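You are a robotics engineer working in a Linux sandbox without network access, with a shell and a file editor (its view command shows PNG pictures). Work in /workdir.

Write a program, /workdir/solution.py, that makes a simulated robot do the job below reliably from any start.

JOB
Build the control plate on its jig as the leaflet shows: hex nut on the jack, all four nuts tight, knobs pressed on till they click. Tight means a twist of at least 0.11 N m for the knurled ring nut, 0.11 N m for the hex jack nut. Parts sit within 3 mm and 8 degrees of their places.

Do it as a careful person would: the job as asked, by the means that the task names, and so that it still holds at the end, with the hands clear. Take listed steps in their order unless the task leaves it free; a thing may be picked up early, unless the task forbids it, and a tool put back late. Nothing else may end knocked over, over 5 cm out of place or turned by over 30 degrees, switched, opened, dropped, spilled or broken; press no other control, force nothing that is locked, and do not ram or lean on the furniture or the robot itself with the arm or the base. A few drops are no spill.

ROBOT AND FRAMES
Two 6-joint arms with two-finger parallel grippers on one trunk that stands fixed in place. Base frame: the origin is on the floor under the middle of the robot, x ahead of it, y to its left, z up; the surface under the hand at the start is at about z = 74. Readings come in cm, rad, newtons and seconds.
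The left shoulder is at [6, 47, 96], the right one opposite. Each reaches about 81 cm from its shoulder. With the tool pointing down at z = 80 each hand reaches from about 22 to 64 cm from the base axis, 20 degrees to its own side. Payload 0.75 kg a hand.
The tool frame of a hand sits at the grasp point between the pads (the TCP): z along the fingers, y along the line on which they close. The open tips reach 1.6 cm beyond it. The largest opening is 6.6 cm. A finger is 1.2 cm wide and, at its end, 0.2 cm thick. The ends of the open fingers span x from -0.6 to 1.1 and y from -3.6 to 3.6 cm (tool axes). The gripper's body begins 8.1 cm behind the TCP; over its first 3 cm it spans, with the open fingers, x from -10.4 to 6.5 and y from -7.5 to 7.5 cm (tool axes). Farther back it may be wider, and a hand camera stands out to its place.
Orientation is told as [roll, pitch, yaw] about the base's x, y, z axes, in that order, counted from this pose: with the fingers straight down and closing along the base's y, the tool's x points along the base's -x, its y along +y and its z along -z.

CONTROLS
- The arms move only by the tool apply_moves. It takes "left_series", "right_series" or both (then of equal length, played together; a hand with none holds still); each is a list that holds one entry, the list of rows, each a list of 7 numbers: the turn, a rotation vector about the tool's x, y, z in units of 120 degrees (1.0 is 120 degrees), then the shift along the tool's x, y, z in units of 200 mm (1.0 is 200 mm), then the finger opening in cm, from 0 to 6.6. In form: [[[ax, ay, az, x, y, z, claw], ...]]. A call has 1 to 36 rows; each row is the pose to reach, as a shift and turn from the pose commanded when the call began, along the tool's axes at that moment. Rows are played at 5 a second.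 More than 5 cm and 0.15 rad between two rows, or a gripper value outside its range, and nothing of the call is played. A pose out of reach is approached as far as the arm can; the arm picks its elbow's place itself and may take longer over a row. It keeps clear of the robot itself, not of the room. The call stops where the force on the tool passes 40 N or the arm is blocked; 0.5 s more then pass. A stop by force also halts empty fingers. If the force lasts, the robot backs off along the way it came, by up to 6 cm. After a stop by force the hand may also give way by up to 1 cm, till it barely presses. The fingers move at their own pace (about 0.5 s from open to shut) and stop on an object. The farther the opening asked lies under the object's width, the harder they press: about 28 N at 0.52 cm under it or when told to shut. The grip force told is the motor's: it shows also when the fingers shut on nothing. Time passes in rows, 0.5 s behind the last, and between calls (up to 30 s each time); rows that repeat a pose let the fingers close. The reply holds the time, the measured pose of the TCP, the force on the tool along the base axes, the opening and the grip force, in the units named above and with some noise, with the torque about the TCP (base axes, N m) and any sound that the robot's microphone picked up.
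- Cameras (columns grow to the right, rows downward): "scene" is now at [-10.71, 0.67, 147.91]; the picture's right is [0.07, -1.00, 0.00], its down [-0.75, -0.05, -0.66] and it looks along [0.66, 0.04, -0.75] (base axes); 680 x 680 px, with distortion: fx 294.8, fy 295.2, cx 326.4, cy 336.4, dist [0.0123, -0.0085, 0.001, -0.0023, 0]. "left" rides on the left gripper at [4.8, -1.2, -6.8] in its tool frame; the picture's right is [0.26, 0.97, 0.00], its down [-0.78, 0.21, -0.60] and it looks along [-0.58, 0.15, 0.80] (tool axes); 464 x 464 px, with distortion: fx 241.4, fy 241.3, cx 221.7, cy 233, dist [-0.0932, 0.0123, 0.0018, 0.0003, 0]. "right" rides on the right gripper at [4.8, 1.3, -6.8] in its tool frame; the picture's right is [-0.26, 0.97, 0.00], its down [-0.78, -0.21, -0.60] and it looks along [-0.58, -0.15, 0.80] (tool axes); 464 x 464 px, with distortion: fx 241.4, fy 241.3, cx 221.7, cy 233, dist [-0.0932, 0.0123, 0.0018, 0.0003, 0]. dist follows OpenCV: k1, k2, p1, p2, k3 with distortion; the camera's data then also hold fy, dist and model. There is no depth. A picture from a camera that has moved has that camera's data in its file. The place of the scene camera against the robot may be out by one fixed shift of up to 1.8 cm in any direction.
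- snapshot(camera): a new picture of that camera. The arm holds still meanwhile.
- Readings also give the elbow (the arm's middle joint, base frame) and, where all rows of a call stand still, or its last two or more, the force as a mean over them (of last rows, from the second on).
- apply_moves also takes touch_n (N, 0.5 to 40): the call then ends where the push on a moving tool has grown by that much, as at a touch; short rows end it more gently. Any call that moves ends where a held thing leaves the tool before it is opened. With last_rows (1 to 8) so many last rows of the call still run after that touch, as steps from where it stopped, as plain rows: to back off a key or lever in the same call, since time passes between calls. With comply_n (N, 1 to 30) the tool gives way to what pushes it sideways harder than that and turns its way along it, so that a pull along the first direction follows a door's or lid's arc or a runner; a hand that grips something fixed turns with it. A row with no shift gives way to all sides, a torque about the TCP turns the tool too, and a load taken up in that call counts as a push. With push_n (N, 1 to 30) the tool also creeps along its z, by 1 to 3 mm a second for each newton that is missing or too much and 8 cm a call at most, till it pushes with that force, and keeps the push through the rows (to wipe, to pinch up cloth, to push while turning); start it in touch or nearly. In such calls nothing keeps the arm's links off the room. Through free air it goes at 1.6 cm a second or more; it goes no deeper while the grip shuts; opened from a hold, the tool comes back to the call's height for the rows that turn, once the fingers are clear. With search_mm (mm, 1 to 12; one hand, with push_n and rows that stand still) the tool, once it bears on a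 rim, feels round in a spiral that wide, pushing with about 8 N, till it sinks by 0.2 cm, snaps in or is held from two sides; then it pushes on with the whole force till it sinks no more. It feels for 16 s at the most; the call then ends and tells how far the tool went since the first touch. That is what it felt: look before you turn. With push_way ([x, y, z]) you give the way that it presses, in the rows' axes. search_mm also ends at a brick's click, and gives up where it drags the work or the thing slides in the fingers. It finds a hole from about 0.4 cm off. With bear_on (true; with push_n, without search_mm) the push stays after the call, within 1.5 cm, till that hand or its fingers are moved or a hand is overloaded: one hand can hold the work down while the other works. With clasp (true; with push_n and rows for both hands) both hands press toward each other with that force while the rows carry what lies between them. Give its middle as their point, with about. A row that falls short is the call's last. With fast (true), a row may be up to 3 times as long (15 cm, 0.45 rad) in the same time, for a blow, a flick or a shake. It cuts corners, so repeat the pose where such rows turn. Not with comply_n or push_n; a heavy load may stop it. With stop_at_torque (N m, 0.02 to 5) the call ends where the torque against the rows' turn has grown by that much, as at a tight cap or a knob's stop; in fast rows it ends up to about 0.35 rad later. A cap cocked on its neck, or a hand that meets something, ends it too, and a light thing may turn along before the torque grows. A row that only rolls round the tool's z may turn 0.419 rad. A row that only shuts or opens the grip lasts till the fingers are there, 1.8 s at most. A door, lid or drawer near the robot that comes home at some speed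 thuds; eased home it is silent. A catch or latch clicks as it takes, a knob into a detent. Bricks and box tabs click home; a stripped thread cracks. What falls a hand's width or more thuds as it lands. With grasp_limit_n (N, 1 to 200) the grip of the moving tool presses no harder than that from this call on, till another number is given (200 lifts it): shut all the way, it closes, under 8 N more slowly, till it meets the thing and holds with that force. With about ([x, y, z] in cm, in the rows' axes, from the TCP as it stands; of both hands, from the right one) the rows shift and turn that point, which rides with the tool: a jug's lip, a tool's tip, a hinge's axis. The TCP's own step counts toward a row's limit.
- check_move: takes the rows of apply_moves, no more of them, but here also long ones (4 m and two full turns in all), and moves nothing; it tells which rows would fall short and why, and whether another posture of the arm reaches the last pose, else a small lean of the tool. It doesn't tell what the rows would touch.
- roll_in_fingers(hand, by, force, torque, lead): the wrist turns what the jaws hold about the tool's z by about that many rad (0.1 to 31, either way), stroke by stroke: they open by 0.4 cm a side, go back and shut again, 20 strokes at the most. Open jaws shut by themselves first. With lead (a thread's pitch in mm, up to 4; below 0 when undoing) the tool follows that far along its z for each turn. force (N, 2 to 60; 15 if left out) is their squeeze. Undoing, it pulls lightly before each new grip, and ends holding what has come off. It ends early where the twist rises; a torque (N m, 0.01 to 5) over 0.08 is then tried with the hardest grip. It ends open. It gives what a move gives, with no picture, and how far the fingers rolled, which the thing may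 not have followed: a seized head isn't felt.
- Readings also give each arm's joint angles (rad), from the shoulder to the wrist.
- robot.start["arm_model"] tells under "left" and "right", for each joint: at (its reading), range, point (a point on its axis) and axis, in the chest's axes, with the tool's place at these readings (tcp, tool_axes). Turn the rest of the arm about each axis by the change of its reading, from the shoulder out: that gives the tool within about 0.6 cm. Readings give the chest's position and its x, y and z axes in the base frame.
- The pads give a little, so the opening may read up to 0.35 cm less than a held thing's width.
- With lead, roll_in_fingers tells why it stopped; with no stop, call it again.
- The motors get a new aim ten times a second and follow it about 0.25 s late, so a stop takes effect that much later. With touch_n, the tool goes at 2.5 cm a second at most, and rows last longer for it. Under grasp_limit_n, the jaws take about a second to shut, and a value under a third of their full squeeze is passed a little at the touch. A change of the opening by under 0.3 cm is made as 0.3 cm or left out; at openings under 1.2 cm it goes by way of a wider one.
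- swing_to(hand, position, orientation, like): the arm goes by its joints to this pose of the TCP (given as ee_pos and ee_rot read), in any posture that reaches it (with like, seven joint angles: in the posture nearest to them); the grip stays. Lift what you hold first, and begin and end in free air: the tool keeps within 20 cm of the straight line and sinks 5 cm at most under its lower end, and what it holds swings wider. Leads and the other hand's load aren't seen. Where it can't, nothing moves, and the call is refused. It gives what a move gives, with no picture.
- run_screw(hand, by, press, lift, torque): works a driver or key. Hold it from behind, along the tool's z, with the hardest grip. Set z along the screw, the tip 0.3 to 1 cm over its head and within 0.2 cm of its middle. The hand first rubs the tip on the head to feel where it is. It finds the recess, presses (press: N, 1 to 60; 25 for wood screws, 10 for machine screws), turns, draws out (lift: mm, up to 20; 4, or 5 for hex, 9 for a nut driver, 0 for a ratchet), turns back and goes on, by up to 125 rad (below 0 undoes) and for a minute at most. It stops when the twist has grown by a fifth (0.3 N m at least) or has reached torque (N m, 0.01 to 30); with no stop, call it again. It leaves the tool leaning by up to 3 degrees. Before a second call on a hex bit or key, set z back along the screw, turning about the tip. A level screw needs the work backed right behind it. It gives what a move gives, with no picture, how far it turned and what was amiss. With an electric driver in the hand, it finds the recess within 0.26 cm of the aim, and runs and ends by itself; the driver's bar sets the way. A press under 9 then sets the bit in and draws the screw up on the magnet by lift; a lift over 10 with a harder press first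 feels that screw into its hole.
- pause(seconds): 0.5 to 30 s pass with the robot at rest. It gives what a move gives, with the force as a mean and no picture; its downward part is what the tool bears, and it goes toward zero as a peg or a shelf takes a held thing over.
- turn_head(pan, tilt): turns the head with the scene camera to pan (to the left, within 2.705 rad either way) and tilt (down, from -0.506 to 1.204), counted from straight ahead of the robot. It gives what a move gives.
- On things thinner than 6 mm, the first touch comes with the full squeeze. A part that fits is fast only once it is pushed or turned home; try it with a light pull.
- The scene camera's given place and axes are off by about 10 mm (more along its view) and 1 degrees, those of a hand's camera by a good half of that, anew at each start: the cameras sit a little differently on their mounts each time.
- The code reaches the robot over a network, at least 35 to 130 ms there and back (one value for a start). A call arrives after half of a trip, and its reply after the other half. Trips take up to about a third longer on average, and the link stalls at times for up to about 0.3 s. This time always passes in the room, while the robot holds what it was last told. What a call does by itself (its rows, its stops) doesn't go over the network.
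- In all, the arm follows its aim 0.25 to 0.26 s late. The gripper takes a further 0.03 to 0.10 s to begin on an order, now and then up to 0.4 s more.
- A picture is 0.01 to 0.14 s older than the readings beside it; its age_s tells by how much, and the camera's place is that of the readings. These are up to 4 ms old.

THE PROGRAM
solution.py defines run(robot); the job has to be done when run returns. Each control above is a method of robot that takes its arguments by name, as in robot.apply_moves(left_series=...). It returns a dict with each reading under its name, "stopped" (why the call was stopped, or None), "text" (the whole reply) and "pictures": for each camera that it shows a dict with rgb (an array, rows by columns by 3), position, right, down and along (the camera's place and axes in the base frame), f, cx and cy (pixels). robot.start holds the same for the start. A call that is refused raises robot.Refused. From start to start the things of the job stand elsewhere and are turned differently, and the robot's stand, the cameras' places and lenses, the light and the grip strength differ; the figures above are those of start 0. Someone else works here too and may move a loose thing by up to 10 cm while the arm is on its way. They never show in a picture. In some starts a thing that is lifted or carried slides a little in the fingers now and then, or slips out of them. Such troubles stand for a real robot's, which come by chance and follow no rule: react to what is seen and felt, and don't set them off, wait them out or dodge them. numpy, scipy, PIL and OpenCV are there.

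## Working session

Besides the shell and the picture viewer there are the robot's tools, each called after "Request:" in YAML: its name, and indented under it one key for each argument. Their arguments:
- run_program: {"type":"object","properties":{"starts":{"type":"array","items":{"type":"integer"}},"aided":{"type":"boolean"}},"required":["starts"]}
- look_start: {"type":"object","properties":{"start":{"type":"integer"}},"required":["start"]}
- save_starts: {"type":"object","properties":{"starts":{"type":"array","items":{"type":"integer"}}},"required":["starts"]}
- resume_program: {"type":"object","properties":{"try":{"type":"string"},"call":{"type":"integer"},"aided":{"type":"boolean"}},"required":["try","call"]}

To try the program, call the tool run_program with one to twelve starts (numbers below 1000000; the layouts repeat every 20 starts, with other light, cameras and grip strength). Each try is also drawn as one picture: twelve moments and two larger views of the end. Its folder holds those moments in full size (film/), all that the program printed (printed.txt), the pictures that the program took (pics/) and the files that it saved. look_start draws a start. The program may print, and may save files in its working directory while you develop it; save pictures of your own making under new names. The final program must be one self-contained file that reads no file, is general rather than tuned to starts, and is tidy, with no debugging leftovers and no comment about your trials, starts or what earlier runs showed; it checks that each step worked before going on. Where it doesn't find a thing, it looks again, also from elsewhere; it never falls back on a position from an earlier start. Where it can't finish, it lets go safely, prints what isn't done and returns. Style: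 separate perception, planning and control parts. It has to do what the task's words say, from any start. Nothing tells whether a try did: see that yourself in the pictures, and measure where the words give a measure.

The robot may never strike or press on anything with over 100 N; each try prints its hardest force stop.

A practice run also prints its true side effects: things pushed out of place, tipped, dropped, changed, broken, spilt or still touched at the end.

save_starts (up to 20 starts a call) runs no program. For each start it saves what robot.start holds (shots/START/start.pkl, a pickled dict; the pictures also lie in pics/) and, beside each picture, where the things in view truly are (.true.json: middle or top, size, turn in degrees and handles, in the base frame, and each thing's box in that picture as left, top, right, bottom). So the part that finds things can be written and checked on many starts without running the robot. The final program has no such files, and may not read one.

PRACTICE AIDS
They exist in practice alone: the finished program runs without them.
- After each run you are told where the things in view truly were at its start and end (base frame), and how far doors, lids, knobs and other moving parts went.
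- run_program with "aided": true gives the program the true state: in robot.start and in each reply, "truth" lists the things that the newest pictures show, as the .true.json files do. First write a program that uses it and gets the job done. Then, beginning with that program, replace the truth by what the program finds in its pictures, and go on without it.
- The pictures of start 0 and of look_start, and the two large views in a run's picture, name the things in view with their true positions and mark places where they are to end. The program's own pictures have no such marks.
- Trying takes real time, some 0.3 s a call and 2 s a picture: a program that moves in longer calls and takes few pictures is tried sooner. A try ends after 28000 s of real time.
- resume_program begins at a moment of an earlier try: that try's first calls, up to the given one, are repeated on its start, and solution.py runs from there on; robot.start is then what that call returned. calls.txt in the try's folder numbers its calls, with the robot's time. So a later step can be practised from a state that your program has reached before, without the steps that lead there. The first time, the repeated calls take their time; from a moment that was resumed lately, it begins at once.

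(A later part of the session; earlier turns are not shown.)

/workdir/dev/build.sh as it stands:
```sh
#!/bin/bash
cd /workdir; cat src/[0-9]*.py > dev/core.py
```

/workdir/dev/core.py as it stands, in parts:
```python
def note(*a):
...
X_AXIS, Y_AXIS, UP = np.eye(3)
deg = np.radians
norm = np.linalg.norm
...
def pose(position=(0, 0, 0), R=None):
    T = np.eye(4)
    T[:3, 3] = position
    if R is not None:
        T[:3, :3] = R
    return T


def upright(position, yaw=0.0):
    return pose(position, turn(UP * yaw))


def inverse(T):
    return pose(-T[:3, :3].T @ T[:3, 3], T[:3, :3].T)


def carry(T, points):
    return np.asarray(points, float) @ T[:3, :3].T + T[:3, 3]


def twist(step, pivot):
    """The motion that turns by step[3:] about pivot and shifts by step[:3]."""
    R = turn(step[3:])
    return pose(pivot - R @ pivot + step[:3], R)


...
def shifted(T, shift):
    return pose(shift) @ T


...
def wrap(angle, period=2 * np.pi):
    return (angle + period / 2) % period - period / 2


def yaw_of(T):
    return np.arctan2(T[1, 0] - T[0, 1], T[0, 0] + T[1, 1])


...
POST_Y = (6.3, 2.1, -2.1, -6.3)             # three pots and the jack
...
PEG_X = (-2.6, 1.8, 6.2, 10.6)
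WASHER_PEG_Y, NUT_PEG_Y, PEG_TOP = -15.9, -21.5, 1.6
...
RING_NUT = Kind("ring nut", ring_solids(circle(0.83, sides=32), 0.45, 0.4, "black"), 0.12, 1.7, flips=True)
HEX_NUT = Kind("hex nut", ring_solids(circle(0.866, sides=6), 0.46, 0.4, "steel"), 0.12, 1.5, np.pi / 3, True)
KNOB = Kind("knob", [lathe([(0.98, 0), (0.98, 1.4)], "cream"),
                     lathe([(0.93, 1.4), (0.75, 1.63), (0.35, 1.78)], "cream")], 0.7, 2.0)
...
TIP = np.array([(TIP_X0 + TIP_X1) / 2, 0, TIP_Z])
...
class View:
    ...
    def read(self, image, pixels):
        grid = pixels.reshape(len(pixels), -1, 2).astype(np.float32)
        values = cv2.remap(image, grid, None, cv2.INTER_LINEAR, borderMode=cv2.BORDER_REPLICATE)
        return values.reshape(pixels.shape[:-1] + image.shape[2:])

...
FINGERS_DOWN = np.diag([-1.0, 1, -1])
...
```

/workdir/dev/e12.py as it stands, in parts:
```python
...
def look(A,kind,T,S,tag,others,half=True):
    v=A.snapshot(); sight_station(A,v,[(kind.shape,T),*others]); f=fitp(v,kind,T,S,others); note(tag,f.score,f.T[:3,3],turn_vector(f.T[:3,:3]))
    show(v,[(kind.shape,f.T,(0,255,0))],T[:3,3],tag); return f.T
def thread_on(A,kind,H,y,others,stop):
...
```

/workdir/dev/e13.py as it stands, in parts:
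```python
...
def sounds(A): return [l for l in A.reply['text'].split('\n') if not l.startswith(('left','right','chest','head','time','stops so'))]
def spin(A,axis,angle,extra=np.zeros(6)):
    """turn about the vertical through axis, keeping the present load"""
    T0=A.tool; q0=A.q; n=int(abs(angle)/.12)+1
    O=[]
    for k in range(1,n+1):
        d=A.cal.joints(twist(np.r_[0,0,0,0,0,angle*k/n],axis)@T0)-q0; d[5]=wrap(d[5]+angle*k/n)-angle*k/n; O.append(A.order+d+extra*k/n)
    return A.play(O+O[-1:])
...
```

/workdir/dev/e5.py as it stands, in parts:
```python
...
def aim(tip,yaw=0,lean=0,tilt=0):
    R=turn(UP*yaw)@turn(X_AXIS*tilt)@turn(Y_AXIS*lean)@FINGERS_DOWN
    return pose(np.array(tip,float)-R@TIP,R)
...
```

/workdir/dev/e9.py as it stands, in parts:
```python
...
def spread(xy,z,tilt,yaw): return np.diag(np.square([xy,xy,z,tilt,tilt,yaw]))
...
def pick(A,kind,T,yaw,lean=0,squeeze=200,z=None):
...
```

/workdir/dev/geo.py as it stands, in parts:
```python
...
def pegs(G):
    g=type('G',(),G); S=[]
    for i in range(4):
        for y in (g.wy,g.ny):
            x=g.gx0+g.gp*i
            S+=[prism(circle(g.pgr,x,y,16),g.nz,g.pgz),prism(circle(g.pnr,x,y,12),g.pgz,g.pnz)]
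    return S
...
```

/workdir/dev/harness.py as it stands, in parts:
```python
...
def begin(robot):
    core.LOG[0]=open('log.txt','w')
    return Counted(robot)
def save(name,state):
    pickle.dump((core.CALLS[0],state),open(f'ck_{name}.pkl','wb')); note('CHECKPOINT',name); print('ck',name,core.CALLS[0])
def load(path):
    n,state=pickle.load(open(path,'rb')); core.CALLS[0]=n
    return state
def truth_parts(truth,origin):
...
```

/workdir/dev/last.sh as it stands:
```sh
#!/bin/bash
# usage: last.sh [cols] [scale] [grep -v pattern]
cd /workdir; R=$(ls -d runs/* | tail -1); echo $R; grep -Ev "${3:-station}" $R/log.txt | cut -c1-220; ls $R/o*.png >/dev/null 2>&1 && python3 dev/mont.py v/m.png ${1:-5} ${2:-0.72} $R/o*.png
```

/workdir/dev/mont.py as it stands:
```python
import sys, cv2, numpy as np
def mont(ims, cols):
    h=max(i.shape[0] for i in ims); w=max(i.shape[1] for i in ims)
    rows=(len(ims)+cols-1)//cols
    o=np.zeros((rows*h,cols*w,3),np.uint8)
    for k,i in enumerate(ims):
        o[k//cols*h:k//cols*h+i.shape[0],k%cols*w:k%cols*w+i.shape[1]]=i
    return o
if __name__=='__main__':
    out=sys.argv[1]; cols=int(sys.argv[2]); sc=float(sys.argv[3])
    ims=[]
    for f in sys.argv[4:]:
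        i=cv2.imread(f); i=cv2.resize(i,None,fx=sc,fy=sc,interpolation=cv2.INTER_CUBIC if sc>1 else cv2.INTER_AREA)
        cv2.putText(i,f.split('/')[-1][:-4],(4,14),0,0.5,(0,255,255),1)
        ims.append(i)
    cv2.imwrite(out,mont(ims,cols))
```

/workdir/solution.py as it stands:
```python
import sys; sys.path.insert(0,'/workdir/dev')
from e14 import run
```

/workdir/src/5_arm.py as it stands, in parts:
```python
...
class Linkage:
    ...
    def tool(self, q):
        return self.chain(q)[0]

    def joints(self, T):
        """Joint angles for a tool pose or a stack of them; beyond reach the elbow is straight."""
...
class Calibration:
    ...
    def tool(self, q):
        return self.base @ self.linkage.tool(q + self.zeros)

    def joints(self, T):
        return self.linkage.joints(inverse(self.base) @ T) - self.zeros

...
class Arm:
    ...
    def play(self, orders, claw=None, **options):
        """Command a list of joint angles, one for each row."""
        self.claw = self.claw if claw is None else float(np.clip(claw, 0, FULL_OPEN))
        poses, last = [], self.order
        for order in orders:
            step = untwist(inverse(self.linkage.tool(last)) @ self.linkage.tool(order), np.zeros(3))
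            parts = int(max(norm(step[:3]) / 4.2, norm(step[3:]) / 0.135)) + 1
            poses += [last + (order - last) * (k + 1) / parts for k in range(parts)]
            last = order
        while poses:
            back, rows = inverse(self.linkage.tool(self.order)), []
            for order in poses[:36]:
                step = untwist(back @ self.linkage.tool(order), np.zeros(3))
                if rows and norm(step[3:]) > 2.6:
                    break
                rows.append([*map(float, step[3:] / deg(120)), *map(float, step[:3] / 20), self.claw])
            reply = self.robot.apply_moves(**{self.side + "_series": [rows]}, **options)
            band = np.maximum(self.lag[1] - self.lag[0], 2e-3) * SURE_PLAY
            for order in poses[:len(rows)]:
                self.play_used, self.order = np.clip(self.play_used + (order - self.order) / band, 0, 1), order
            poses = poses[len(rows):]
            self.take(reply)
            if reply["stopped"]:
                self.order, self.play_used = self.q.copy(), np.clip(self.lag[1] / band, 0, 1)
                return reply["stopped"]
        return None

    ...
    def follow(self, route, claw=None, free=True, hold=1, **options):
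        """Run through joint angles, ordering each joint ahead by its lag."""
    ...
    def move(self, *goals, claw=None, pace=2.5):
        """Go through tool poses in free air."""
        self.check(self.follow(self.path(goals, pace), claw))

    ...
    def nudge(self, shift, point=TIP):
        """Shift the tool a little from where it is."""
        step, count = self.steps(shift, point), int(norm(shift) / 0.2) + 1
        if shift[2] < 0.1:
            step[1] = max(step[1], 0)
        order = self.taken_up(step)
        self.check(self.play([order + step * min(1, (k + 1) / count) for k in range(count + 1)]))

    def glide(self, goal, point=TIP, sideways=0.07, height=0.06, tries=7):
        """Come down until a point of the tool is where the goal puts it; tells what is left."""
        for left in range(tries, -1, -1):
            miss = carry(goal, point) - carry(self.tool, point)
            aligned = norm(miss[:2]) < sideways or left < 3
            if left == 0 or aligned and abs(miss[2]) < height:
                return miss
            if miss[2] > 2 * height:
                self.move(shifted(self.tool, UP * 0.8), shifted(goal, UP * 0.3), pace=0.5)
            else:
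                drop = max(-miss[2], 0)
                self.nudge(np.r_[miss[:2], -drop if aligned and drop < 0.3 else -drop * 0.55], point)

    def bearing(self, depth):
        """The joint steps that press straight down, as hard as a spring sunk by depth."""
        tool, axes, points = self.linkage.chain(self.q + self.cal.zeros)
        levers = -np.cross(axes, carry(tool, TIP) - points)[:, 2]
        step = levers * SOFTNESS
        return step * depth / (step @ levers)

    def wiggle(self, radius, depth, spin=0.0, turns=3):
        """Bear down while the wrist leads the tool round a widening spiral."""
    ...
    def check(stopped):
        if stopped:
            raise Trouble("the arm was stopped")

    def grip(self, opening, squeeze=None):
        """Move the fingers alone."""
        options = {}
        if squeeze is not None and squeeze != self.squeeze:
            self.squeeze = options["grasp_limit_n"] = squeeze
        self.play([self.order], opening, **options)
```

```bash
cd /workdir; dev/last.sh 4 0.8 'station|CHECK'
```

```text
runs/020_start15
[471] M [ 0.01 -0.03  0.06 -0.02  0.01  0.03  0.02]
[471] W [-3. -3. -8. -0. -8. -5. -7.]
[471] Z [3.923 3.882 3.841 3.809 3.79  3.78  3.752] [-4.4 -3.6  9.4]
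[473] nut 0.781 [ 0.029 -2.084  3.791] [-0.002 -0.     0.001]
[482] regrip [ 0.155 -2.034  3.882] 1.600
[495] M [ 0.05  0.03  0.08  0.02  0.05  0.08  0.09  0.04  0.04 -0.04 -0.01  0.05  0.  ]
[495] W [-12.   1. -11.  -6. -15. -14.  -7.  -9.  -5.  -5.  -5.   2.  -2.]
[495] Z [3.872 3.892 3.892 3.871 3.881 3.852 3.841 3.81  3.799 3.809 3.777 3.817 3.819] [-3.5 -4.5  0.4]
[497] nut 0.728 [ 0.002 -2.087  3.824] [ 0.002 -0.003 -0.   ]
[506] regrip [ 0.229 -1.963  3.927] 1.560
[519] M [0.   0.07 0.   0.01 0.01 0.06 0.04 0.09 0.01 0.03 0.08 0.04 0.05]
[519] W [ -3.  -9.  -5.  -7.   2.  -1.  -6. -10.  -2.   0. -11.  -4.  -7.]
[519] Z [3.927 3.927 3.939 3.939 3.931 3.932 3.914 3.865 3.852 3.854 3.833 3.831 3.81 ] [4.6 3.5 8.9]
[521] nut 0.679 [ 0.049 -2.07   3.685] [-0.005 -0.    -0.   ]
[529] regrip [ 0.176 -1.997  3.831] 1.560
[542] M [0.04 0.11 0.04 0.04 0.08 0.01 0.07 0.02 0.04 0.07 0.03 0.02 0.01]
[542] W [ -5.  -8. -11. -11. -13.  -1. -11.  -3.   3.  -6.  -4.  -0.  -1.]
[542] Z [3.821 3.821 3.831 3.821 3.792 3.802 3.812 3.772 3.752 3.744 3.753 3.742 3.732] [4.8 4.1 9.1]
[544] nut 0.672 [ 0.051 -2.043  3.624] [-0.002 -0.    -0.   ]
[551] regrip [ 0.212 -1.995  3.752] 1.560
[564] M [ 0.01  0.08  0.11  0.1   0.04  0.05 -0.01  0.1   0.09  0.07  0.06  0.06 -0.05]
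[564] W [ -2.  -9.  -7. -10. -12. -11.  -2. -11.  -8.  -9.  -5.  -6.   3.]
[564] Z [3.732 3.752 3.751 3.721 3.72  3.721 3.73  3.721 3.682 3.682 3.662 3.663 3.622] [-0.4 -1.7  8.3]
[566] nut 0.684 [ 0.042 -2.033  3.576] [ 0.002 -0.002 -0.   ]
[577] regrip [ 0.099 -2.074  3.683] 1.560
[590] M [0.11 0.06 0.03 0.06 0.09 0.06 0.01 0.03 0.06 0.04 0.05 0.09 0.02]
[590] W [ -9.  -9.  -4. -12.  -6.  -9.  -4.  -3.  -2.  -1.   0.  -8.   2.]
[590] Z [3.684 3.683 3.673 3.673 3.673 3.672 3.642 3.652 3.621 3.583 3.583 3.585 3.544] [1.1 1.  8.6]
[592] nut 0.742 [ 0.039 -2.036  3.497] [ 0.003 -0.    -0.   ]
[599] regrip [ 0.215 -1.998  3.575] 1.560
[612] M [ 0.01  0.02  0.06  0.    0.06  0.03 -0.02  0.06  0.09  0.12  0.08  0.    0.01]
[612] W [  2.   3.  -3.  -2.  -8.  -4.   2.  -5.  -5. -11.  -8.  -6.   2.]
[612] Z [3.575 3.565 3.536 3.566 3.545 3.526 3.525 3.516 3.507 3.5   3.489 3.489 3.456] [ 2.8  2.3 10.2]
[614] nut 0.687 [ 0.05  -2.041  3.451] [-0.001 -0.001 -0.   ]
[621] regrip [ 0.193 -1.974  3.571] 1.560
```

```bash
cd /workdir; cat > dev/e15.py <<'E'
from harness import *
from e9 import *
from e12 import look
from e13 import spin,sounds
def run(robot):
    t0=time.time()
    robot=begin(robot)
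    arms,origin,others,H,z=load('/workdir/runs/020_start15/ck_s6.pkl')
    for a in arms.values(): a.robot=robot
    A=arms['right']; axis=np.array([0.04,POST_Y[2]+.05,0]); n=0
    for s in range(2):
        while A.q[5]<2.45 and n<22:
            w=(A.q-A.order)[5]*1e3
            st=spin(A,(A.tool@H)[:3,3],-.3 if w>-18 and n==0 else -.04); n+=(n>0 or w<=-18)
            note(round(A.q[5],3),A.moment[2],(A.q-A.order)[5]*1e3,carry(A.tool,TIP)[2],A.force,A.opening,st,sounds(A))
        A.grip(2.5)
        T=look(A,RING_NUT,pose(axis+UP*z),spread(.04,.15,.02,.02),'nut',others); z=T[2,3]; axis=T[:3,3]*[1,1,0]
        if n>=22: break
        yaw=yaw_of(A.tool@pose(R=FINGERS_DOWN))+A.q[5]+2.6
        G=aim(axis+UP*(max(z,3.43)+.13),yaw)@pose((.15,0,0))
        A.move(shifted(A.tool,UP*.4),shifted(G,UP*.5)); A.glide(G); A.grip(0); note('regrip',carry(A.tool,TIP),A.opening)
        H=inverse(A.tool)@pose(axis+UP*z)
    note('real',time.time()-t0)
E
sed -i 's/e14/e15/' solution.py
```

```text
(no output)
```

Request:
resume_program:
  try: "020_start15"
  call: 621

```text
start 15: the program ran to its end; ended at 1068 s after 48 calls; force stops 0; side effects: none; picture: runs/021_start15/film.png
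truly, at the start (base frame, cm): control pot middle [32.2, 4.2, 75.6], turned -60.0 degrees; control pot middle [28.6, -13.4, 75.6], turned -144.0 degrees; control pot middle [34.3, -6.5, 75.6], turned 109.0 degrees; jack socket middle [34.2, 20.1, 75.5], turned 22.0 degrees; bare control plate middle [52.0, -10.0, 75.8], turned -90.0 degrees; brass washer middle [37.4, -25.9, 75.7], turned 90.0 degrees; brass washer middle [41.8, -25.9, 75.7], turned 90.0 degrees; brass washer middle [46.2, -25.9, 75.7], turned 90.0 degrees; brass washer middle [50.6, -25.9, 75.7], turned 90.0 degrees; knurled ring nut middle [37.4, -31.5, 75.8], turned 90.0 degrees; knurled ring nut middle [41.8, -31.5, 75.8], turned 90.0 degrees; knurled ring nut middle [46.2, -31.5, 75.8], turned 90.0 degrees; hex jack nut middle [50.6, -31.5, 75.8], turned 90.0 degrees; cream dome knob middle [31.4, -0.3, 74.9], turned -91.0 degrees; cream dome knob middle [39.6, 9.7, 74.9], turned -68.0 degrees; cream dome knob middle [25.0, 5.8, 74.9], turned -26.0 degrees
truly, at the end (base frame, cm): control pot middle [39.4, -3.7, 77.4], turned -91.0 degrees; control pot middle [39.4, -7.9, 77.4], turned -91.0 degrees; control pot middle [39.4, -12.1, 77.4], turned -91.0 degrees; jack socket middle [40.0, -16.3, 76.3], turned 90.0 degrees; bare control plate middle [40.0, -10.0, 77.1], turned -91.0 degrees; brass washer middle [40.1, -3.7, 77.3], turned 89.0 degrees; brass washer middle [40.0, -7.9, 77.3], turned 88.0 degrees; brass washer middle [40.0, -12.1, 77.3], turned 87.0 degrees; brass washer middle [39.9, -16.3, 77.3], turned 87.0 degrees; knurled ring nut middle [40.0, -12.1, 77.6], turned 70.0 degrees; knurled ring nut middle [41.8, -31.5, 75.8], turned 90.0 degrees; knurled ring nut middle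 [46.2, -31.5, 75.8], turned 90.0 degrees; hex jack nut middle [50.6, -31.5, 75.8], turned 90.0 degrees; cream dome knob middle [31.4, -0.3, 74.9], turned -91.0 degrees; cream dome knob middle [39.6, 9.7, 74.9], turned -68.0 degrees; cream dome knob middle [25.0, 5.8, 74.9], turned -26.0 degrees
```

```bash
cd /workdir; dev/last.sh 4 0.8 'station|CHECK'
```

```text
runs/021_start15
[622] -2.298 -0.050 -4.445 3.591 [-7.1 -7.3  2.9] 1.560 None []
[623] -2.003 0.010 -10.785 3.580 [-3.6 -4.2  3.8] 1.560 None []
[624] -1.701 0.050 -9.751 3.580 [-3.3 -4.1  3.4] 1.560 None []
[625] -1.397 0.100 -7.100 3.579 [-2.9 -4.7  3.1] 1.560 None []
[626] -1.102 0.070 -12.743 3.569 [-6.8 -6.7  2.7] 1.560 None []
[627] -0.791 -0.010 -2.211 3.549 [-3.3 -4.4  4.8] 1.560 None []
[628] -0.497 0.080 -7.070 3.569 [-4.9 -6.1  3.1] 1.560 None []
[629] -0.199 0.090 -8.997 3.539 [-8.2 -8.1  4.2] 1.560 None []
[630] 0.113 -0.010 3.532 3.539 [-3.3 -4.8  5.1] 1.560 None []
[631] 0.397 0.090 -10.610 3.529 [-3.8 -3.6  5.4] 1.560 None []
[632] 0.700 0.150 -6.573 3.520 [-3.  -4.7  5.3] 1.560 None []
[633] 0.990 0.130 -14.922 3.512 [-3.6 -4.5  7.5] 1.560 None []
[634] 1.288 0.110 -14.334 3.491 [ 0.4 -0.3  6.6] 1.560 None []
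[635] 1.587 0.240 -12.686 3.482 [-3.  -5.3  5.6] 1.560 None []
[636] 1.879 0.230 -18.335 3.412 [ 3.   1.3 10.1] 1.560 None []
[637] 1.920 0.240 -17.023 3.423 [-4.2 -7.   6.2] 1.560 None []
[638] 1.957 0.230 -19.231 3.423 [-3.8 -6.3  3.4] 1.560 None []
[639] 2.004 0.170 -12.619 3.422 [ 0.1 -0.9  8. ] 1.560 None []
[640] 2.037 0.270 -18.580 3.443 [-4.4 -6.2  3.6] 1.560 None []
[641] 2.084 0.160 -11.372 3.442 [1.3 0.2 8.5] 1.600 None []
[642] 2.122 0.210 -12.971 3.442 [-2.3 -2.9  5.4] 1.600 None []
[643] 2.160 0.160 -15.106 3.423 [-1.3 -2.7  5. ] 1.600 None []
[644] 2.205 0.190 -9.329 3.423 [-1.8 -3.3  5.3] 1.600 None []
[645] 2.250 0.080 -3.920 3.433 [3.1 1.6 8.6] 1.600 None []
[646] 2.280 0.140 -13.761 3.434 [1.1 0.8 6.7] 1.560 None []
[647] 2.325 0.100 -9.477 3.435 [-1.5 -1.6  5.8] 1.560 None []
[648] 2.361 0.100 -13.158 3.445 [-5.  -4.9  2.1] 1.560 None []
[649] 2.402 0.180 -12.553 3.425 [0.5 1.2 5.2] 1.560 None []
[650] 2.443 0.210 -11.216 3.423 [-1.9 -1.6  4.7] 1.560 None []
[651] 2.477 0.210 -17.595 3.414 [2.7 3.  6.7] 1.560 None []
[653] nut 0.769 [ 0.038 -2.047  3.413] [ 0.002 -0.004  0.   ]
[660] regrip [ 0.158 -2.057  3.56 ] 1.560
[661] -2.569 0.210 -16.003 3.560 [-5.1 -5.8  2.8] 1.560 None []
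[662] -2.525 0.120 -12.251 3.550 [0.4 0.4 5.8] 1.560 None []
[663] -2.491 0.180 -18.349 3.540 [-3.4 -3.7  3.2] 1.560 None []
[664] -2.443 0.070 -10.590 3.530 [1.7 1.9 7.1] 1.560 None []
[665] -2.406 0.170 -14.011 3.540 [-3.2 -2.8  2.6] 1.560 None []
[666] -2.362 0.050 -10.205 3.530 [2.2 2.1 5.7] 1.560 None []
[667] -2.322 0.120 -10.223 3.530 [-3.4 -3.8  4.5] 1.560 None []
[669] nut 0.623 [ 0.061 -2.074  3.423] [ 0.001 -0.002  0.   ]
[669] real 212.330
```

```bash
cd /workdir; python3 - <<'E'
s=open('src/5_arm.py').read()
s=s.replace('''            parts = int(max(norm(step[:3]) / 4.2, norm(step[3:]) / 0.135)) + 1''','''            parts = int(max(norm(step[:3]) / 4.2, norm(step[3:]) / (0.42 if options.get("fast") else 0.135))) + 1''')
open('src/5_arm.py','w').write(s)
E
bash dev/build.sh; cat > dev/e16.py <<'E'
from harness import *
from e9 import *
from e12 import look,thread_on
def sounds(A): return [l for l in A.reply['text'].split('\n') if not l.startswith(('left_','right_','left j','right j','chest','head','time','stops so'))]
def spin(A,axis,angle,step=.12,claw=None,**o):
    T0=A.tool; q0=A.q; n=int(abs(angle)/step)+1
    O=[]
    for k in range(1,n+1):
        d=A.cal.joints(twist(np.r_[0,0,0,0,0,angle*k/n],axis)@T0)-q0; d[5]=wrap(d[5]+angle*k/n)-angle*k/n; O.append(A.order+d)
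    return A.play(O+O[-1:],claw,**o)
def run(robot):
    t0=time.time()
    robot=begin(robot)
    arms,origin,others,H=load('/workdir/runs/018_start15/ck_nut.pkl')
    for a in arms.values(): a.robot=robot
    A=arms['right']; A.move(shifted(A.tool,UP*.02)); A.grip(2.8); A.move(shifted(A.tool,UP*3))
    import json
    P=truth_parts(json.load(open('/workdir/shots/15/pics/000_scene.true.json')),origin)
    T=[T for k,T in P if k is KNOB][0]
    H=pick(A,KNOB,T,deg(50),z=.35); y=POST_Y[1]
    target=upright((0,y,4.98),yaw_of(A.tool@H)); G=target@inverse(H); p=H[:3,3]
    pos=lambda: ((A.tool@H)[:3,3]-[0,y,0])*10
    A.move(shifted(A.tool,UP*6.5),shifted(G,UP*1.5),shifted(G,UP*.7))
    T=look(A,KNOB,A.tool@H,spread(.06,.02,.02,.02),'hover',others); H=inverse(A.tool)@T; G=target@inverse(H); p=H[:3,3]
    A.glide(shifted(G,UP*.1),p); note('above',pos())
    A.nudge(-UP*.15,p); note('down',pos(),A.force)
    A.wiggle(.2,.25,0,2); note('wiggle',pos(),A.force,sounds(A))
    look(A,KNOB,A.tool@H,spread(.1,.03,.05,.02),'down',others)
    for i in range(12):
        st=A.play([A.order+A.bearing(.25)]*2); note('press',pos(),A.force,(A.q-A.order)*1e3,st,sounds(A))
        if st or sounds(A) or A.force[2]>34: break
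    look(A,KNOB,A.tool@H,spread(.1,.2,.05,.02),'pressed',others)
    z=pos()[2]/10
    A.move(shifted(A.tool,UP*.02)); A.grip(3.2); A.move(shifted(A.tool,UP*2.5))
    look(A,KNOB,pose((0,y,z)),spread(.05,.3,.02,.02),'final',others); note('real',time.time()-t0,A.reply['time_s'])
    # hex
    T=upright((PEG_X[3],NUT_PEG_Y,PEG_TOP),deg(90)); H=pick(A,HEX_NUT,T,deg(150),z=.05); y=POST_Y[3]
    H=thread_on(A,HEX_NUT,H,y,others,3.75); z=3.8; axis=np.array([0,y,0]); n=0
    for s in range(9):
        if z>3.55:
            st=spin(A,(A.tool@H)[:3,3],-(2.62-A.q[5]),.4,fast=True); note('fast',A.moment[2],carry(A.tool,TIP),A.force,st,sounds(A))
        else:
            while A.q[5]<2.5 and n<12:
                st=spin(A,(A.tool@H)[:3,3],-.5 if n==0 else -.15); n+=(n>0 or A.moment[2]>.14)
                note(round(A.q[5],3),A.moment[2],(A.q-A.order)[5]*1e3,carry(A.tool,TIP)[2],A.force,A.opening,st,sounds(A))
        T=A.tool@H; A.grip(2.5)
        T=look(A,HEX_NUT,upright(axis+UP*z,yaw_of(T)),spread(.04,.15,.02,.2),'nut',others); z=T[2,3]; axis=T[:3,3]*[1,1,0]
        if n>=12: break
        yaw=yaw_of(A.tool@pose(R=FINGERS_DOWN))+A.q[5]+2.4; yaw-=wrap(yaw-yaw_of(T),np.pi/3)
        G=aim(axis+UP*(max(z,3.43)+.13),yaw)@pose((.1,0,0))
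        A.follow([A.cal.joints(shifted(A.tool,UP*.4))]); A.follow([A.cal.joints(shifted(G,UP*.5))],fast=True); A.glide(G,sideways=.1); A.grip(0); note('regrip',carry(A.tool,TIP),A.opening,'real',time.time()-t0,A.reply['time_s'])
        H=inverse(A.tool)@T
E
sed -i 's/e15/e16/' solution.py
```

```text
(no output)
```

Request:
resume_program:
  try: "018_start15"
  call: 464

```text
start 15: the program crashed; ended at 808 s after 57 calls; force stops 1, the hardest at 40 N; side effects: cp nut4 is still touched; picture: runs/022_start15/film.png
truly, at the start (base frame, cm): control pot middle [32.2, 4.2, 75.6], turned -60.0 degrees; control pot middle [28.6, -13.4, 75.6], turned -144.0 degrees; control pot middle [34.3, -6.5, 75.6], turned 109.0 degrees; jack socket middle [34.2, 20.1, 75.5], turned 22.0 degrees; bare control plate middle [52.0, -10.0, 75.8], turned -90.0 degrees; brass washer middle [37.4, -25.9, 75.7], turned 90.0 degrees; brass washer middle [41.8, -25.9, 75.7], turned 90.0 degrees; brass washer middle [46.2, -25.9, 75.7], turned 90.0 degrees; brass washer middle [50.6, -25.9, 75.7], turned 90.0 degrees; knurled ring nut middle [37.4, -31.5, 75.8], turned 90.0 degrees; knurled ring nut middle [41.8, -31.5, 75.8], turned 90.0 degrees; knurled ring nut middle [46.2, -31.5, 75.8], turned 90.0 degrees; hex jack nut middle [50.6, -31.5, 75.8], turned 90.0 degrees; cream dome knob middle [31.4, -0.3, 74.9], turned -91.0 degrees; cream dome knob middle [39.6, 9.7, 74.9], turned -68.0 degrees; cream dome knob middle [25.0, 5.8, 74.9], turned -26.0 degrees
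truly, at the end (base frame, cm): control pot middle [39.3, -3.7, 77.4], turned -91.0 degrees; control pot middle [39.4, -12.1, 77.4], turned -90.0 degrees; bare control plate middle [40.0, -10.1, 77.1], turned -89.0 degrees; knurled ring nut middle [40.0, -12.1, 78.1], turned 90.0 degrees; knurled ring nut middle [41.8, -31.5, 75.8], turned 90.0 degrees; knurled ring nut middle [46.2, -31.5, 75.8], turned 90.0 degrees; hex jack nut middle [50.3, -32.2, 75.3], turned 149.0 degrees; cream dome knob middle [40.0, -7.9, 79.0], turned -87.0 degrees; cream dome knob middle [39.6, 9.7, 74.9], turned -68.0 degrees; cream dome knob middle [25.0, 5.8, 74.9], turned -26.0 degrees; yellow plug middle [44.4, -45.1, 74.5], turned -90.0 degrees; yellow plug middle [44.4, -49.9, 74.5], turned -90.0 degrees; yellow lead middle [33.5, -47.5, 74.2]; blue plug middle [44.4, -56.6, 74.5], turned -90.0 degrees; red pickup middle [28.5, 27.5, 75.0], turned -87.0 degrees; control plate leaflet middle [68.7, -8.2, 87.3], turned -86.0 degrees
truly, parts that move: white box left front ear turns from 90 (shut) to 0 (open) degrees: -0 at the start, -0 to -0 on the way, -0 at the end; white box inner wall turns from 90 (shut) to 0 (open) degrees: 0 at the start, 0 to 0 on the way, 0 at the end; white box wall top turns from 90 (shut) to 0 (open) degrees: -0 at the start, -0 to -0 on the way, -0 at the end
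Traceback (most recent call last):
  File "/workdir/dev/e16.py", line 38, in run
    H=thread_on(A,HEX_NUT,H,y,others,3.75); z=3.8; axis=np.array([0,y,0]); n=0
  File "/workdir/dev/e12.py", line 11, in thread_on
    A.move(shifted(A.tool,UP*4.5),shifted(G,UP*3),shifted(G,UP*(top-3.28+.7)))
    ~~~~~~^^^^^^^^^^^^^^^^^^^^^^^^^^^^^^^^^^^^^^^^^^^^^^^^^^^^^^^^^^^^^^^^^^^^
  File "/workdir/dev/core.py", line 675, in move
    self.check(self.follow(self.path(goals, pace), claw))
    ~~~~~~~~~~^^^^^^^^^^^^^^^^^^^^^^^^^^^^^^^^^^^^^^^^^^^
  File "/workdir/dev/core.py", line 730, in check
    raise Trouble("the arm was stopped")
core.Trouble: the arm was stopped
```

```bash
cd /workdir; dev/last.sh 6 0.6 'station|CHECK'
```

```text
runs/022_start15
[469] seen 0.585 [ 0.007  0.019  0.004  0.    -0.    -0.   ]
[477] at [1.035 0.948 0.638]
[478] grip 1.870 25.500
[479] held 0.526 [ 0.056 -0.044  0.022  0.003 -0.008 -0.005]
[481] hover 0.614 [0.193 2.292 6.135] [ 0.007 -0.021 -0.02 ]
[488] above [-0.241 -0.079 50.564]
[489] down [ 0.723  1.086 49.121] [1.1 0.4 4. ]
[490] wiggle [-0.522 -0.474 45.514] [-3.4 -3.3  2.3] []
[491] down 0.631 [-0.056  2.047  4.576] [-0.001  0.004 -0.025]
[492] press [-0.145 -0.497 44.833] [-1.2 -1.1  2.7] [-1.48  -0.165 -5.922 -6.722  1.9   -0.884] None []
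[493] press [-0.619 -0.676 43.118] [2.  2.6 3. ] [-1.022 -4.322 -0.973 -6.57  -6.483 -0.564] None []
[494] press [-1.28  -1.351 42.161] [-2.1 -2.6  3.5] [-0.884 -6.069 -3.266 -6.599 -3.033 -1.344] None []
[495] press [-1.081 -1.251 41.86 ] [0.5 0.4 4.8] [-1.047 -8.798 -6.277 -6.532 -2.881 -1.506] None []
[496] press [-0.582 -0.952 40.959] [-3.1 -3.4  5.2] [ -1.389  -9.35  -11.289  -6.464  -2.902  -1.85 ] None []
[497] press [-0.482 -0.852 40.859] [3.9 3.  8.3] [ -1.408 -12.627 -13.97   -6.397  -2.527  -1.865] None []
[498] press [-0.399 -0.885 40.646] [ 3.5  4.  11.1] [ -2.454 -17.621 -12.932  -4.049  -6.138  -0.94 ] None []
[499] press [-0.425 -1.012 40.562] [ 5.9  5.7 13.7] [ -2.569 -20.267 -16.826  -4.022  -3.185  -0.996] None []
[500] press [-0.399 -0.885 40.446] [ 4.4  4.1 16.2] [ -2.454 -25.136 -16.421  -3.893  -6.304  -0.948] None []
[501] press [-0.924 -1.114 40.363] [ 5.1  4.5 15.5] [ -1.977 -29.164 -17.635  -3.854  -4.659  -0.434] None []
[502] press [-0.925 -1.114 40.263] [ 7.7  6.6 17.5] [ -1.977 -32.926 -19.381  -3.776  -4.738  -0.438] None []
[503] press [-1.225 -1.416 39.964] [ 1.3  0.9 16.4] [ -1.922 -37.798 -18.229  -3.685  -6.604  -0.418] None []
[504] pressed 0.614 [-0.107  1.985  4.159] [ 0.016 -0.021 -0.025]
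[508] final 0.619 [-0.035  2.085  4.227] [ 0.012 -0.012  0.003]
[508] real 109.123 784.800
[510] seen 0.486 [0.007 0.023 0.    0.    0.    0.021]
[518] at [ 0.016  5.029 -6.079]
[519] grip 1.560 25.900
[520] held 0.313 [ 0.071 -0.156 -0.009 -0.002 -0.001  0.031]
```

View /workdir/v/m.png

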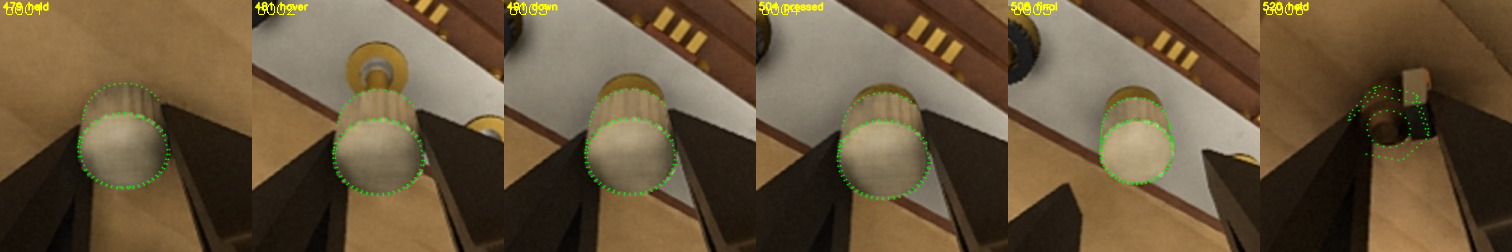

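```bash
cd /workdir; tail -22 runs/022_start15/calls.txt | tr '\n' ';'; grep -E "^\[(51|52)" runs/022_start15/log.txt; ls runs/022_start15/pics | tail -5
```

```text
500 777.2 s apply_moves;501 778.2 s apply_moves;502 779.3 s apply_moves;503 780.3 s apply_moves;504 780.4 s snapshot;505 781.5 s apply_moves;506 783.4 s apply_moves;507 784.8 s apply_moves;508 784.9 s snapshot;509 790.0 s apply_moves;510 790.1 s snapshot;511 791.4 s apply_moves;512 792.7 s apply_moves;513 793.7 s apply_moves;514 794.7 s apply_moves;515 796.3 s apply_moves;516 798.0 s apply_moves;517 799.6 s apply_moves;518 801.2 s apply_moves;519 806.9 s apply_moves;520 807.0 s snapshot;521 808.3 s apply_moves;[510] station right 0.539 0.659 447.849 [ 0.03   0.012  0.052  0.001  0.002 -0.001]
[510] seen 0.486 [0.007 0.023 0.    0.    0.    0.021]
[518] at [ 0.016  5.029 -6.079]
[519] grip 1.560 25.900
[520] station right 0.636 0.714 227.136 [ 0.07   0.002  0.009  0.001  0.001 -0.001]
[520] held 0.313 [ 0.071 -0.156 -0.009 -0.002 -0.001  0.031]
568_right.png
570_right.json
570_right.png
580_right.json
580_right.png
```

```bash
cd /workdir; python3 - <<'E'
s=open('src/5_arm.py').read()
s=s.replace('''            aligned = norm(miss[:2]) < sideways or left < 3
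''','''            aligned = norm(miss[:2]) < sideways or left < 3
            note('  glide', miss * 10, (self.q - self.order) * 1e3, self.force, self.lag[:, 1] * 1e3, self.play_used)
''')
s=s.replace('''    def bearing(self, depth):''','''    def relax(self):
        """Stop pressing on whatever the tool touches."""
        self.check(self.play([self.q - self.lag.mean(0)] * 2))
        self.play_used[:] = 0.5

    def bearing(self, depth):''')
open('src/5_arm.py','w').write(s)
s=open('dev/e16.py').read()
s=s.replace("A.move(shifted(A.tool,UP*.02))","A.relax()")
s=s.replace("for i in range(12):\n        st=A.play([A.order+A.bearing(.25)]*2)","for i in range(4):\n        st=A.play([A.order+A.bearing(.25)]*2)")
s=s.replace("    # hex\n",'''    G=aim((0,y,z+1.78+.1),deg(50)); A.move(shifted(G,UP*.8),claw=0); A.glide(G)
    for i in range(12):
        st=A.play([A.order+A.bearing(.3)]*2); note('top',carry(A.tool,TIP),A.force,(A.q-A.order)*1e3,st,sounds(A),[k for k in A.reply if 'left' not in k and 'right' not in k][7:])
        if st or A.force[2]>32: break
    A.relax(); A.move(shifted(A.tool,UP*1.5),claw=3.2); look(A,KNOB,pose((0,y,z)),spread(.05,.3,.02,.02),'final',others)
    save('knob',(arms,origin,others))
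''')
open('dev/e16.py','w').write(s)
E
bash dev/build.sh
```

```text
(no output)
```

Request:
resume_program:
  try: "018_start15"
  call: 464

```text
start 15: the program crashed; ended at 824 s after 74 calls; force stops 0; side effects: none; picture: runs/023_start15/film.png
truly, at the start (base frame, cm): control pot middle [32.2, 4.2, 75.6], turned -60.0 degrees; control pot middle [28.6, -13.4, 75.6], turned -144.0 degrees; control pot middle [34.3, -6.5, 75.6], turned 109.0 degrees; jack socket middle [34.2, 20.1, 75.5], turned 22.0 degrees; bare control plate middle [52.0, -10.0, 75.8], turned -90.0 degrees; brass washer middle [37.4, -25.9, 75.7], turned 90.0 degrees; brass washer middle [41.8, -25.9, 75.7], turned 90.0 degrees; brass washer middle [46.2, -25.9, 75.7], turned 90.0 degrees; brass washer middle [50.6, -25.9, 75.7], turned 90.0 degrees; knurled ring nut middle [37.4, -31.5, 75.8], turned 90.0 degrees; knurled ring nut middle [41.8, -31.5, 75.8], turned 90.0 degrees; knurled ring nut middle [46.2, -31.5, 75.8], turned 90.0 degrees; hex jack nut middle [50.6, -31.5, 75.8], turned 90.0 degrees; cream dome knob middle [31.4, -0.3, 74.9], turned -91.0 degrees; cream dome knob middle [39.6, 9.7, 74.9], turned -68.0 degrees; cream dome knob middle [25.0, 5.8, 74.9], turned -26.0 degrees
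truly, at the end (base frame, cm): control pot middle [39.3, -3.7, 77.4], turned -91.0 degrees; control pot middle [39.3, -7.9, 77.4], turned -92.0 degrees; control pot middle [39.3, -12.1, 77.4], turned -89.0 degrees; jack socket middle [40.0, -16.3, 76.3], turned 90.0 degrees; bare control plate middle [40.0, -10.0, 77.1], turned -90.0 degrees; brass washer middle [40.0, -7.9, 77.3], turned 88.0 degrees; brass washer middle [40.0, -12.1, 77.3], turned 89.0 degrees; brass washer middle [40.1, -16.3, 77.3], turned 104.0 degrees; knurled ring nut middle [40.0, -12.1, 78.1], turned 91.0 degrees; knurled ring nut middle [41.8, -31.5, 75.8], turned 90.0 degrees; knurled ring nut middle [46.2, -31.5, 75.8], turned 90.0 degrees; hex jack nut middle [40.0, -16.3, 78.0], turned -161.0 degrees; cream dome knob middle [40.0, -7.9, 78.9], turned -88.0 degrees; cream dome knob middle [39.6, 9.7, 74.9], turned -68.0 degrees; cream dome knob middle [25.0, 5.8, 74.9], turned -26.0 degrees; red pickup middle [28.5, 27.5, 75.0], turned -87.0 degrees
truly, parts that move: white box left front ear turns from 90 (shut) to 0 (open) degrees: -0 at the start, -0 to -0 on the way, -0 at the end; white box inner wall turns from 90 (shut) to 0 (open) degrees: 0 at the start, 0 to 0 on the way, 0 at the end; white box wall top turns from 90 (shut) to 0 (open) degrees: -0 at the start, -0 to -0 on the way, -0 at the end
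ck knob 512
Traceback (most recent call last):
  File "/workdir/dev/e16.py", line 56, in run
    A.follow([A.cal.joints(shifted(A.tool,UP*.4))]); A.follow([A.cal.joints(shifted(G,UP*.5))],fast=True); A.glide(G,sideways=.1); A.grip(0); note('regrip',carry(A.tool,TIP),A.opening,'real',time.time()-t0,A.reply['time_s'])
                                                     ~~~~~~~~^^^^^^^^^^^^^^^^^^^^^^^^^^^^^^^^^^^^^^^^^^^^
  File "/workdir/dev/core.py", line 664, in follow
    stopped = self.play(orders + orders[-1:] * hold, claw, **options)
  File "/workdir/dev/core.py", line 624, in play
    reply = self.robot.apply_moves(**{self.side + "_series": [rows]}, **options)
  File "/workdir/dev/harness.py", line 13, in g
    r=f(**k)
Refused: row 1 steps farther than a row can; nothing moved
```

```bash
cd /workdir; R=$(ls -d runs/* | tail -1); dev/last.sh 6 0.6 'station|glide'; echo; grep -A14 "CHECKPOINT knob" $R/log.txt | grep glide
```

```text
runs/023_start15
[469] seen 0.579 [ 0.034  0.048  0.004  0.    -0.     0.007]
[472] at [ 0.743 -0.405 -0.556]
[473] grip 1.870 25.800
[474] held 0.560 [ 0.031 -0.118  0.015  0.004 -0.006 -0.004]
[476] hover 0.616 [0.008 2.064 5.695] [-0.004 -0.01  -0.016]
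[479] above [-0.514 -0.389 51.085]
[480] down [-0.39  -0.066 49.97 ] [-0.9 -0.5  2.7]
[481] wiggle [-0.963 -2.807 44.259] [-6.1 -6.4  0. ] []
[482] down 0.633 [-0.09   1.818  4.436] [-0.015 -0.011 -0.015]
[483] press [-0.511 -1.965 44.114] [1.1 1.9 2.3] [ 0.242 -1.217 -5.119 -7.853 -2.043  0.063] None []
[484] press [-0.936 -2.395 42.731] [-1.9 -1.8  1.7] [ 0.333 -3.404 -5.105 -7.888 -3.466  0.179] None []
[485] press [-0.935 -2.197 42.43 ] [2.  2.8 4.5] [ 0.582 -6.332 -7.752 -7.888 -3.486  0.429] None []
[486] press [-1.188 -2.196 42.049] [-3.8 -5.   5. ] [  0.118  -8.675 -11.157  -5.702  -1.315  -0.987] None []
[487] pressed 0.637 [-0.11   1.888  4.254] [ 0.003 -0.018 -0.016]
[491] final 0.597 [-0.019  2.049  4.148] [ 0.009 -0.014  0.003]
[491] real 71.630 764.200
[498] top [-0.07   1.942  6.011] [0.7 1.4 1.7] [ 0.923 -1.169 -2.604 -6.687 -1.474  1.569] None [] []
[499] top [-0.138  1.873  5.916] [-2.5 -2.4  2.5] [ 1.085 -1.743 -8.997 -6.766  6.71   1.677] None [] []
[500] top [-0.117  1.884  5.896] [-3.6 -4.1  5.3] [  0.914  -6.106 -11.094  -6.774   5.408   1.517] None [] []
[501] top [-0.084  1.905  5.874] [ 3.4  3.6 12.2] [  1.101 -10.671 -12.791  -7.88    2.901   2.191] None [] []
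[502] top [-0.082  1.907  5.873] [-2.5 -3.1 11.3] [  1.092 -16.72  -12.386  -7.892  -0.223   2.214] None [] []
[503] top [-0.106  1.855  5.875] [-4.5 -3.9 12.1] [  0.387 -21.105 -15.181  -6.825   3.18    1.015] None [] []
[504] top [-0.085  1.876  5.864] [ 2.9  3.8 16.8] [  0.341 -25.364 -17.84   -6.831   2.328   0.975] None [] []
[505] top [-0.079  1.86   5.845] [ 2.7  0.9 18.3] [ -1.208 -30.02  -19.391  -3.529   1.779  -1.971] None [] []
[506] top [-0.079  1.85   5.845] [ 2.7  3.4 21.4] [ -1.334 -34.973 -21.092  -3.531   1.661  -2.095] None [] []
[507] top [-0.043  1.804  5.834] [ 3.1  3.8 20.6] [ -0.353 -39.917 -22.41   -9.055   1.101   0.232] None [] []
[508] top [-0.092  1.853  5.744] [ 3.6  4.4 22.7] [  1.001 -43.023 -24.334  -9.093  -0.639   0.614] None ['heard: snap'] ['pictures']
[509] top [-0.084  1.869  5.733] [ 6.5  8.  27.1] [ -0.184 -48.418 -24.843  -5.775  -3.492  -1.967] None [] []
[512] final 0.613 [0.009 2.049 4.036] [ 0.01  -0.011  0.001]
[512] CHECKPOINT knob
[514] seen 0.546 [ 0.008  0.007 -0.     0.     0.     0.135]
[519] at [-0.481  0.029 -0.356]
[520] grip 1.630 26.200
[521] held 0.519 [ 0.011 -0.023  0.002  0.003  0.002  0.023]
[523] hover 0.535 [ 0.061 -6.309  4.739] [ 0.001 -0.01   1.732]
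[529] above [-0.253  0.001 39.817]
[530] down [-0.352  0.197 38.718] [-3.5 -3.5  1.7]
[531] wiggle [ 0.207  0.455 38.43 ] [-4.5 -4.1  5.1]
[532] down 0.439 [ 0.039 -6.284  3.847] [ 0.042 -0.021  1.737]
[534] fast 0.010 [ 0.091 -6.352  3.724] [ 0.1  0.2 10. ] None []
[536] nut 0.749 [ 0.046 -6.249  3.797] [-0.003 -0.006 -2.3  ]

[515]   glide [ 0.077 -1.531 -7.121] [-3.5   -3.163 -8.524  7.313  6.138 -9.569] [-0.9 -1.5  3.5] [-2.624 37.551] [1. 1. 1. 0. 0. 1.]
[516]   glide [ 0.625 -1.364 -2.727] [-2.34  -1.981 -8.871 12.965  6.173 -7.192] [-1.1 -0.4  2.2] [-2.624 37.551] [0.909 1.    0.994 0.    0.    1.   ]
[517]   glide [-1.554  0.928 -2.152] [-2.087 -4.742 -7.11   3.97   0.127  0.542] [2.2 0.3 3.1] [-2.624 37.551] [0.815 1.    0.989 0.    0.    1.   ]
[518]   glide [-0.163 -0.241 -0.842] [-1.434 -4.379 -7.25   2.16  -3.827 -3.877] [ 0.3 -0.5  3.2] [-2.624 37.551] [0.904 1.    0.998 1.    1.    1.   ]
[519]   glide [ 0.481 -0.029  0.356] [-1.471 -3.892 -6.727  4.325 -0.357 -4.098] [-1.1 -0.1  2.3] [-2.624 37.551] [0.893 1.    0.998 0.    0.    1.   ]
[523]   glide [-0.608  0.091 -7.385] [-2.756 -5.571 -6.987 -4.14   4.018  3.286] [1.4 1.  2.7] [-4.392 37.551] [1. 1. 1. 0. 0. 1.]
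```

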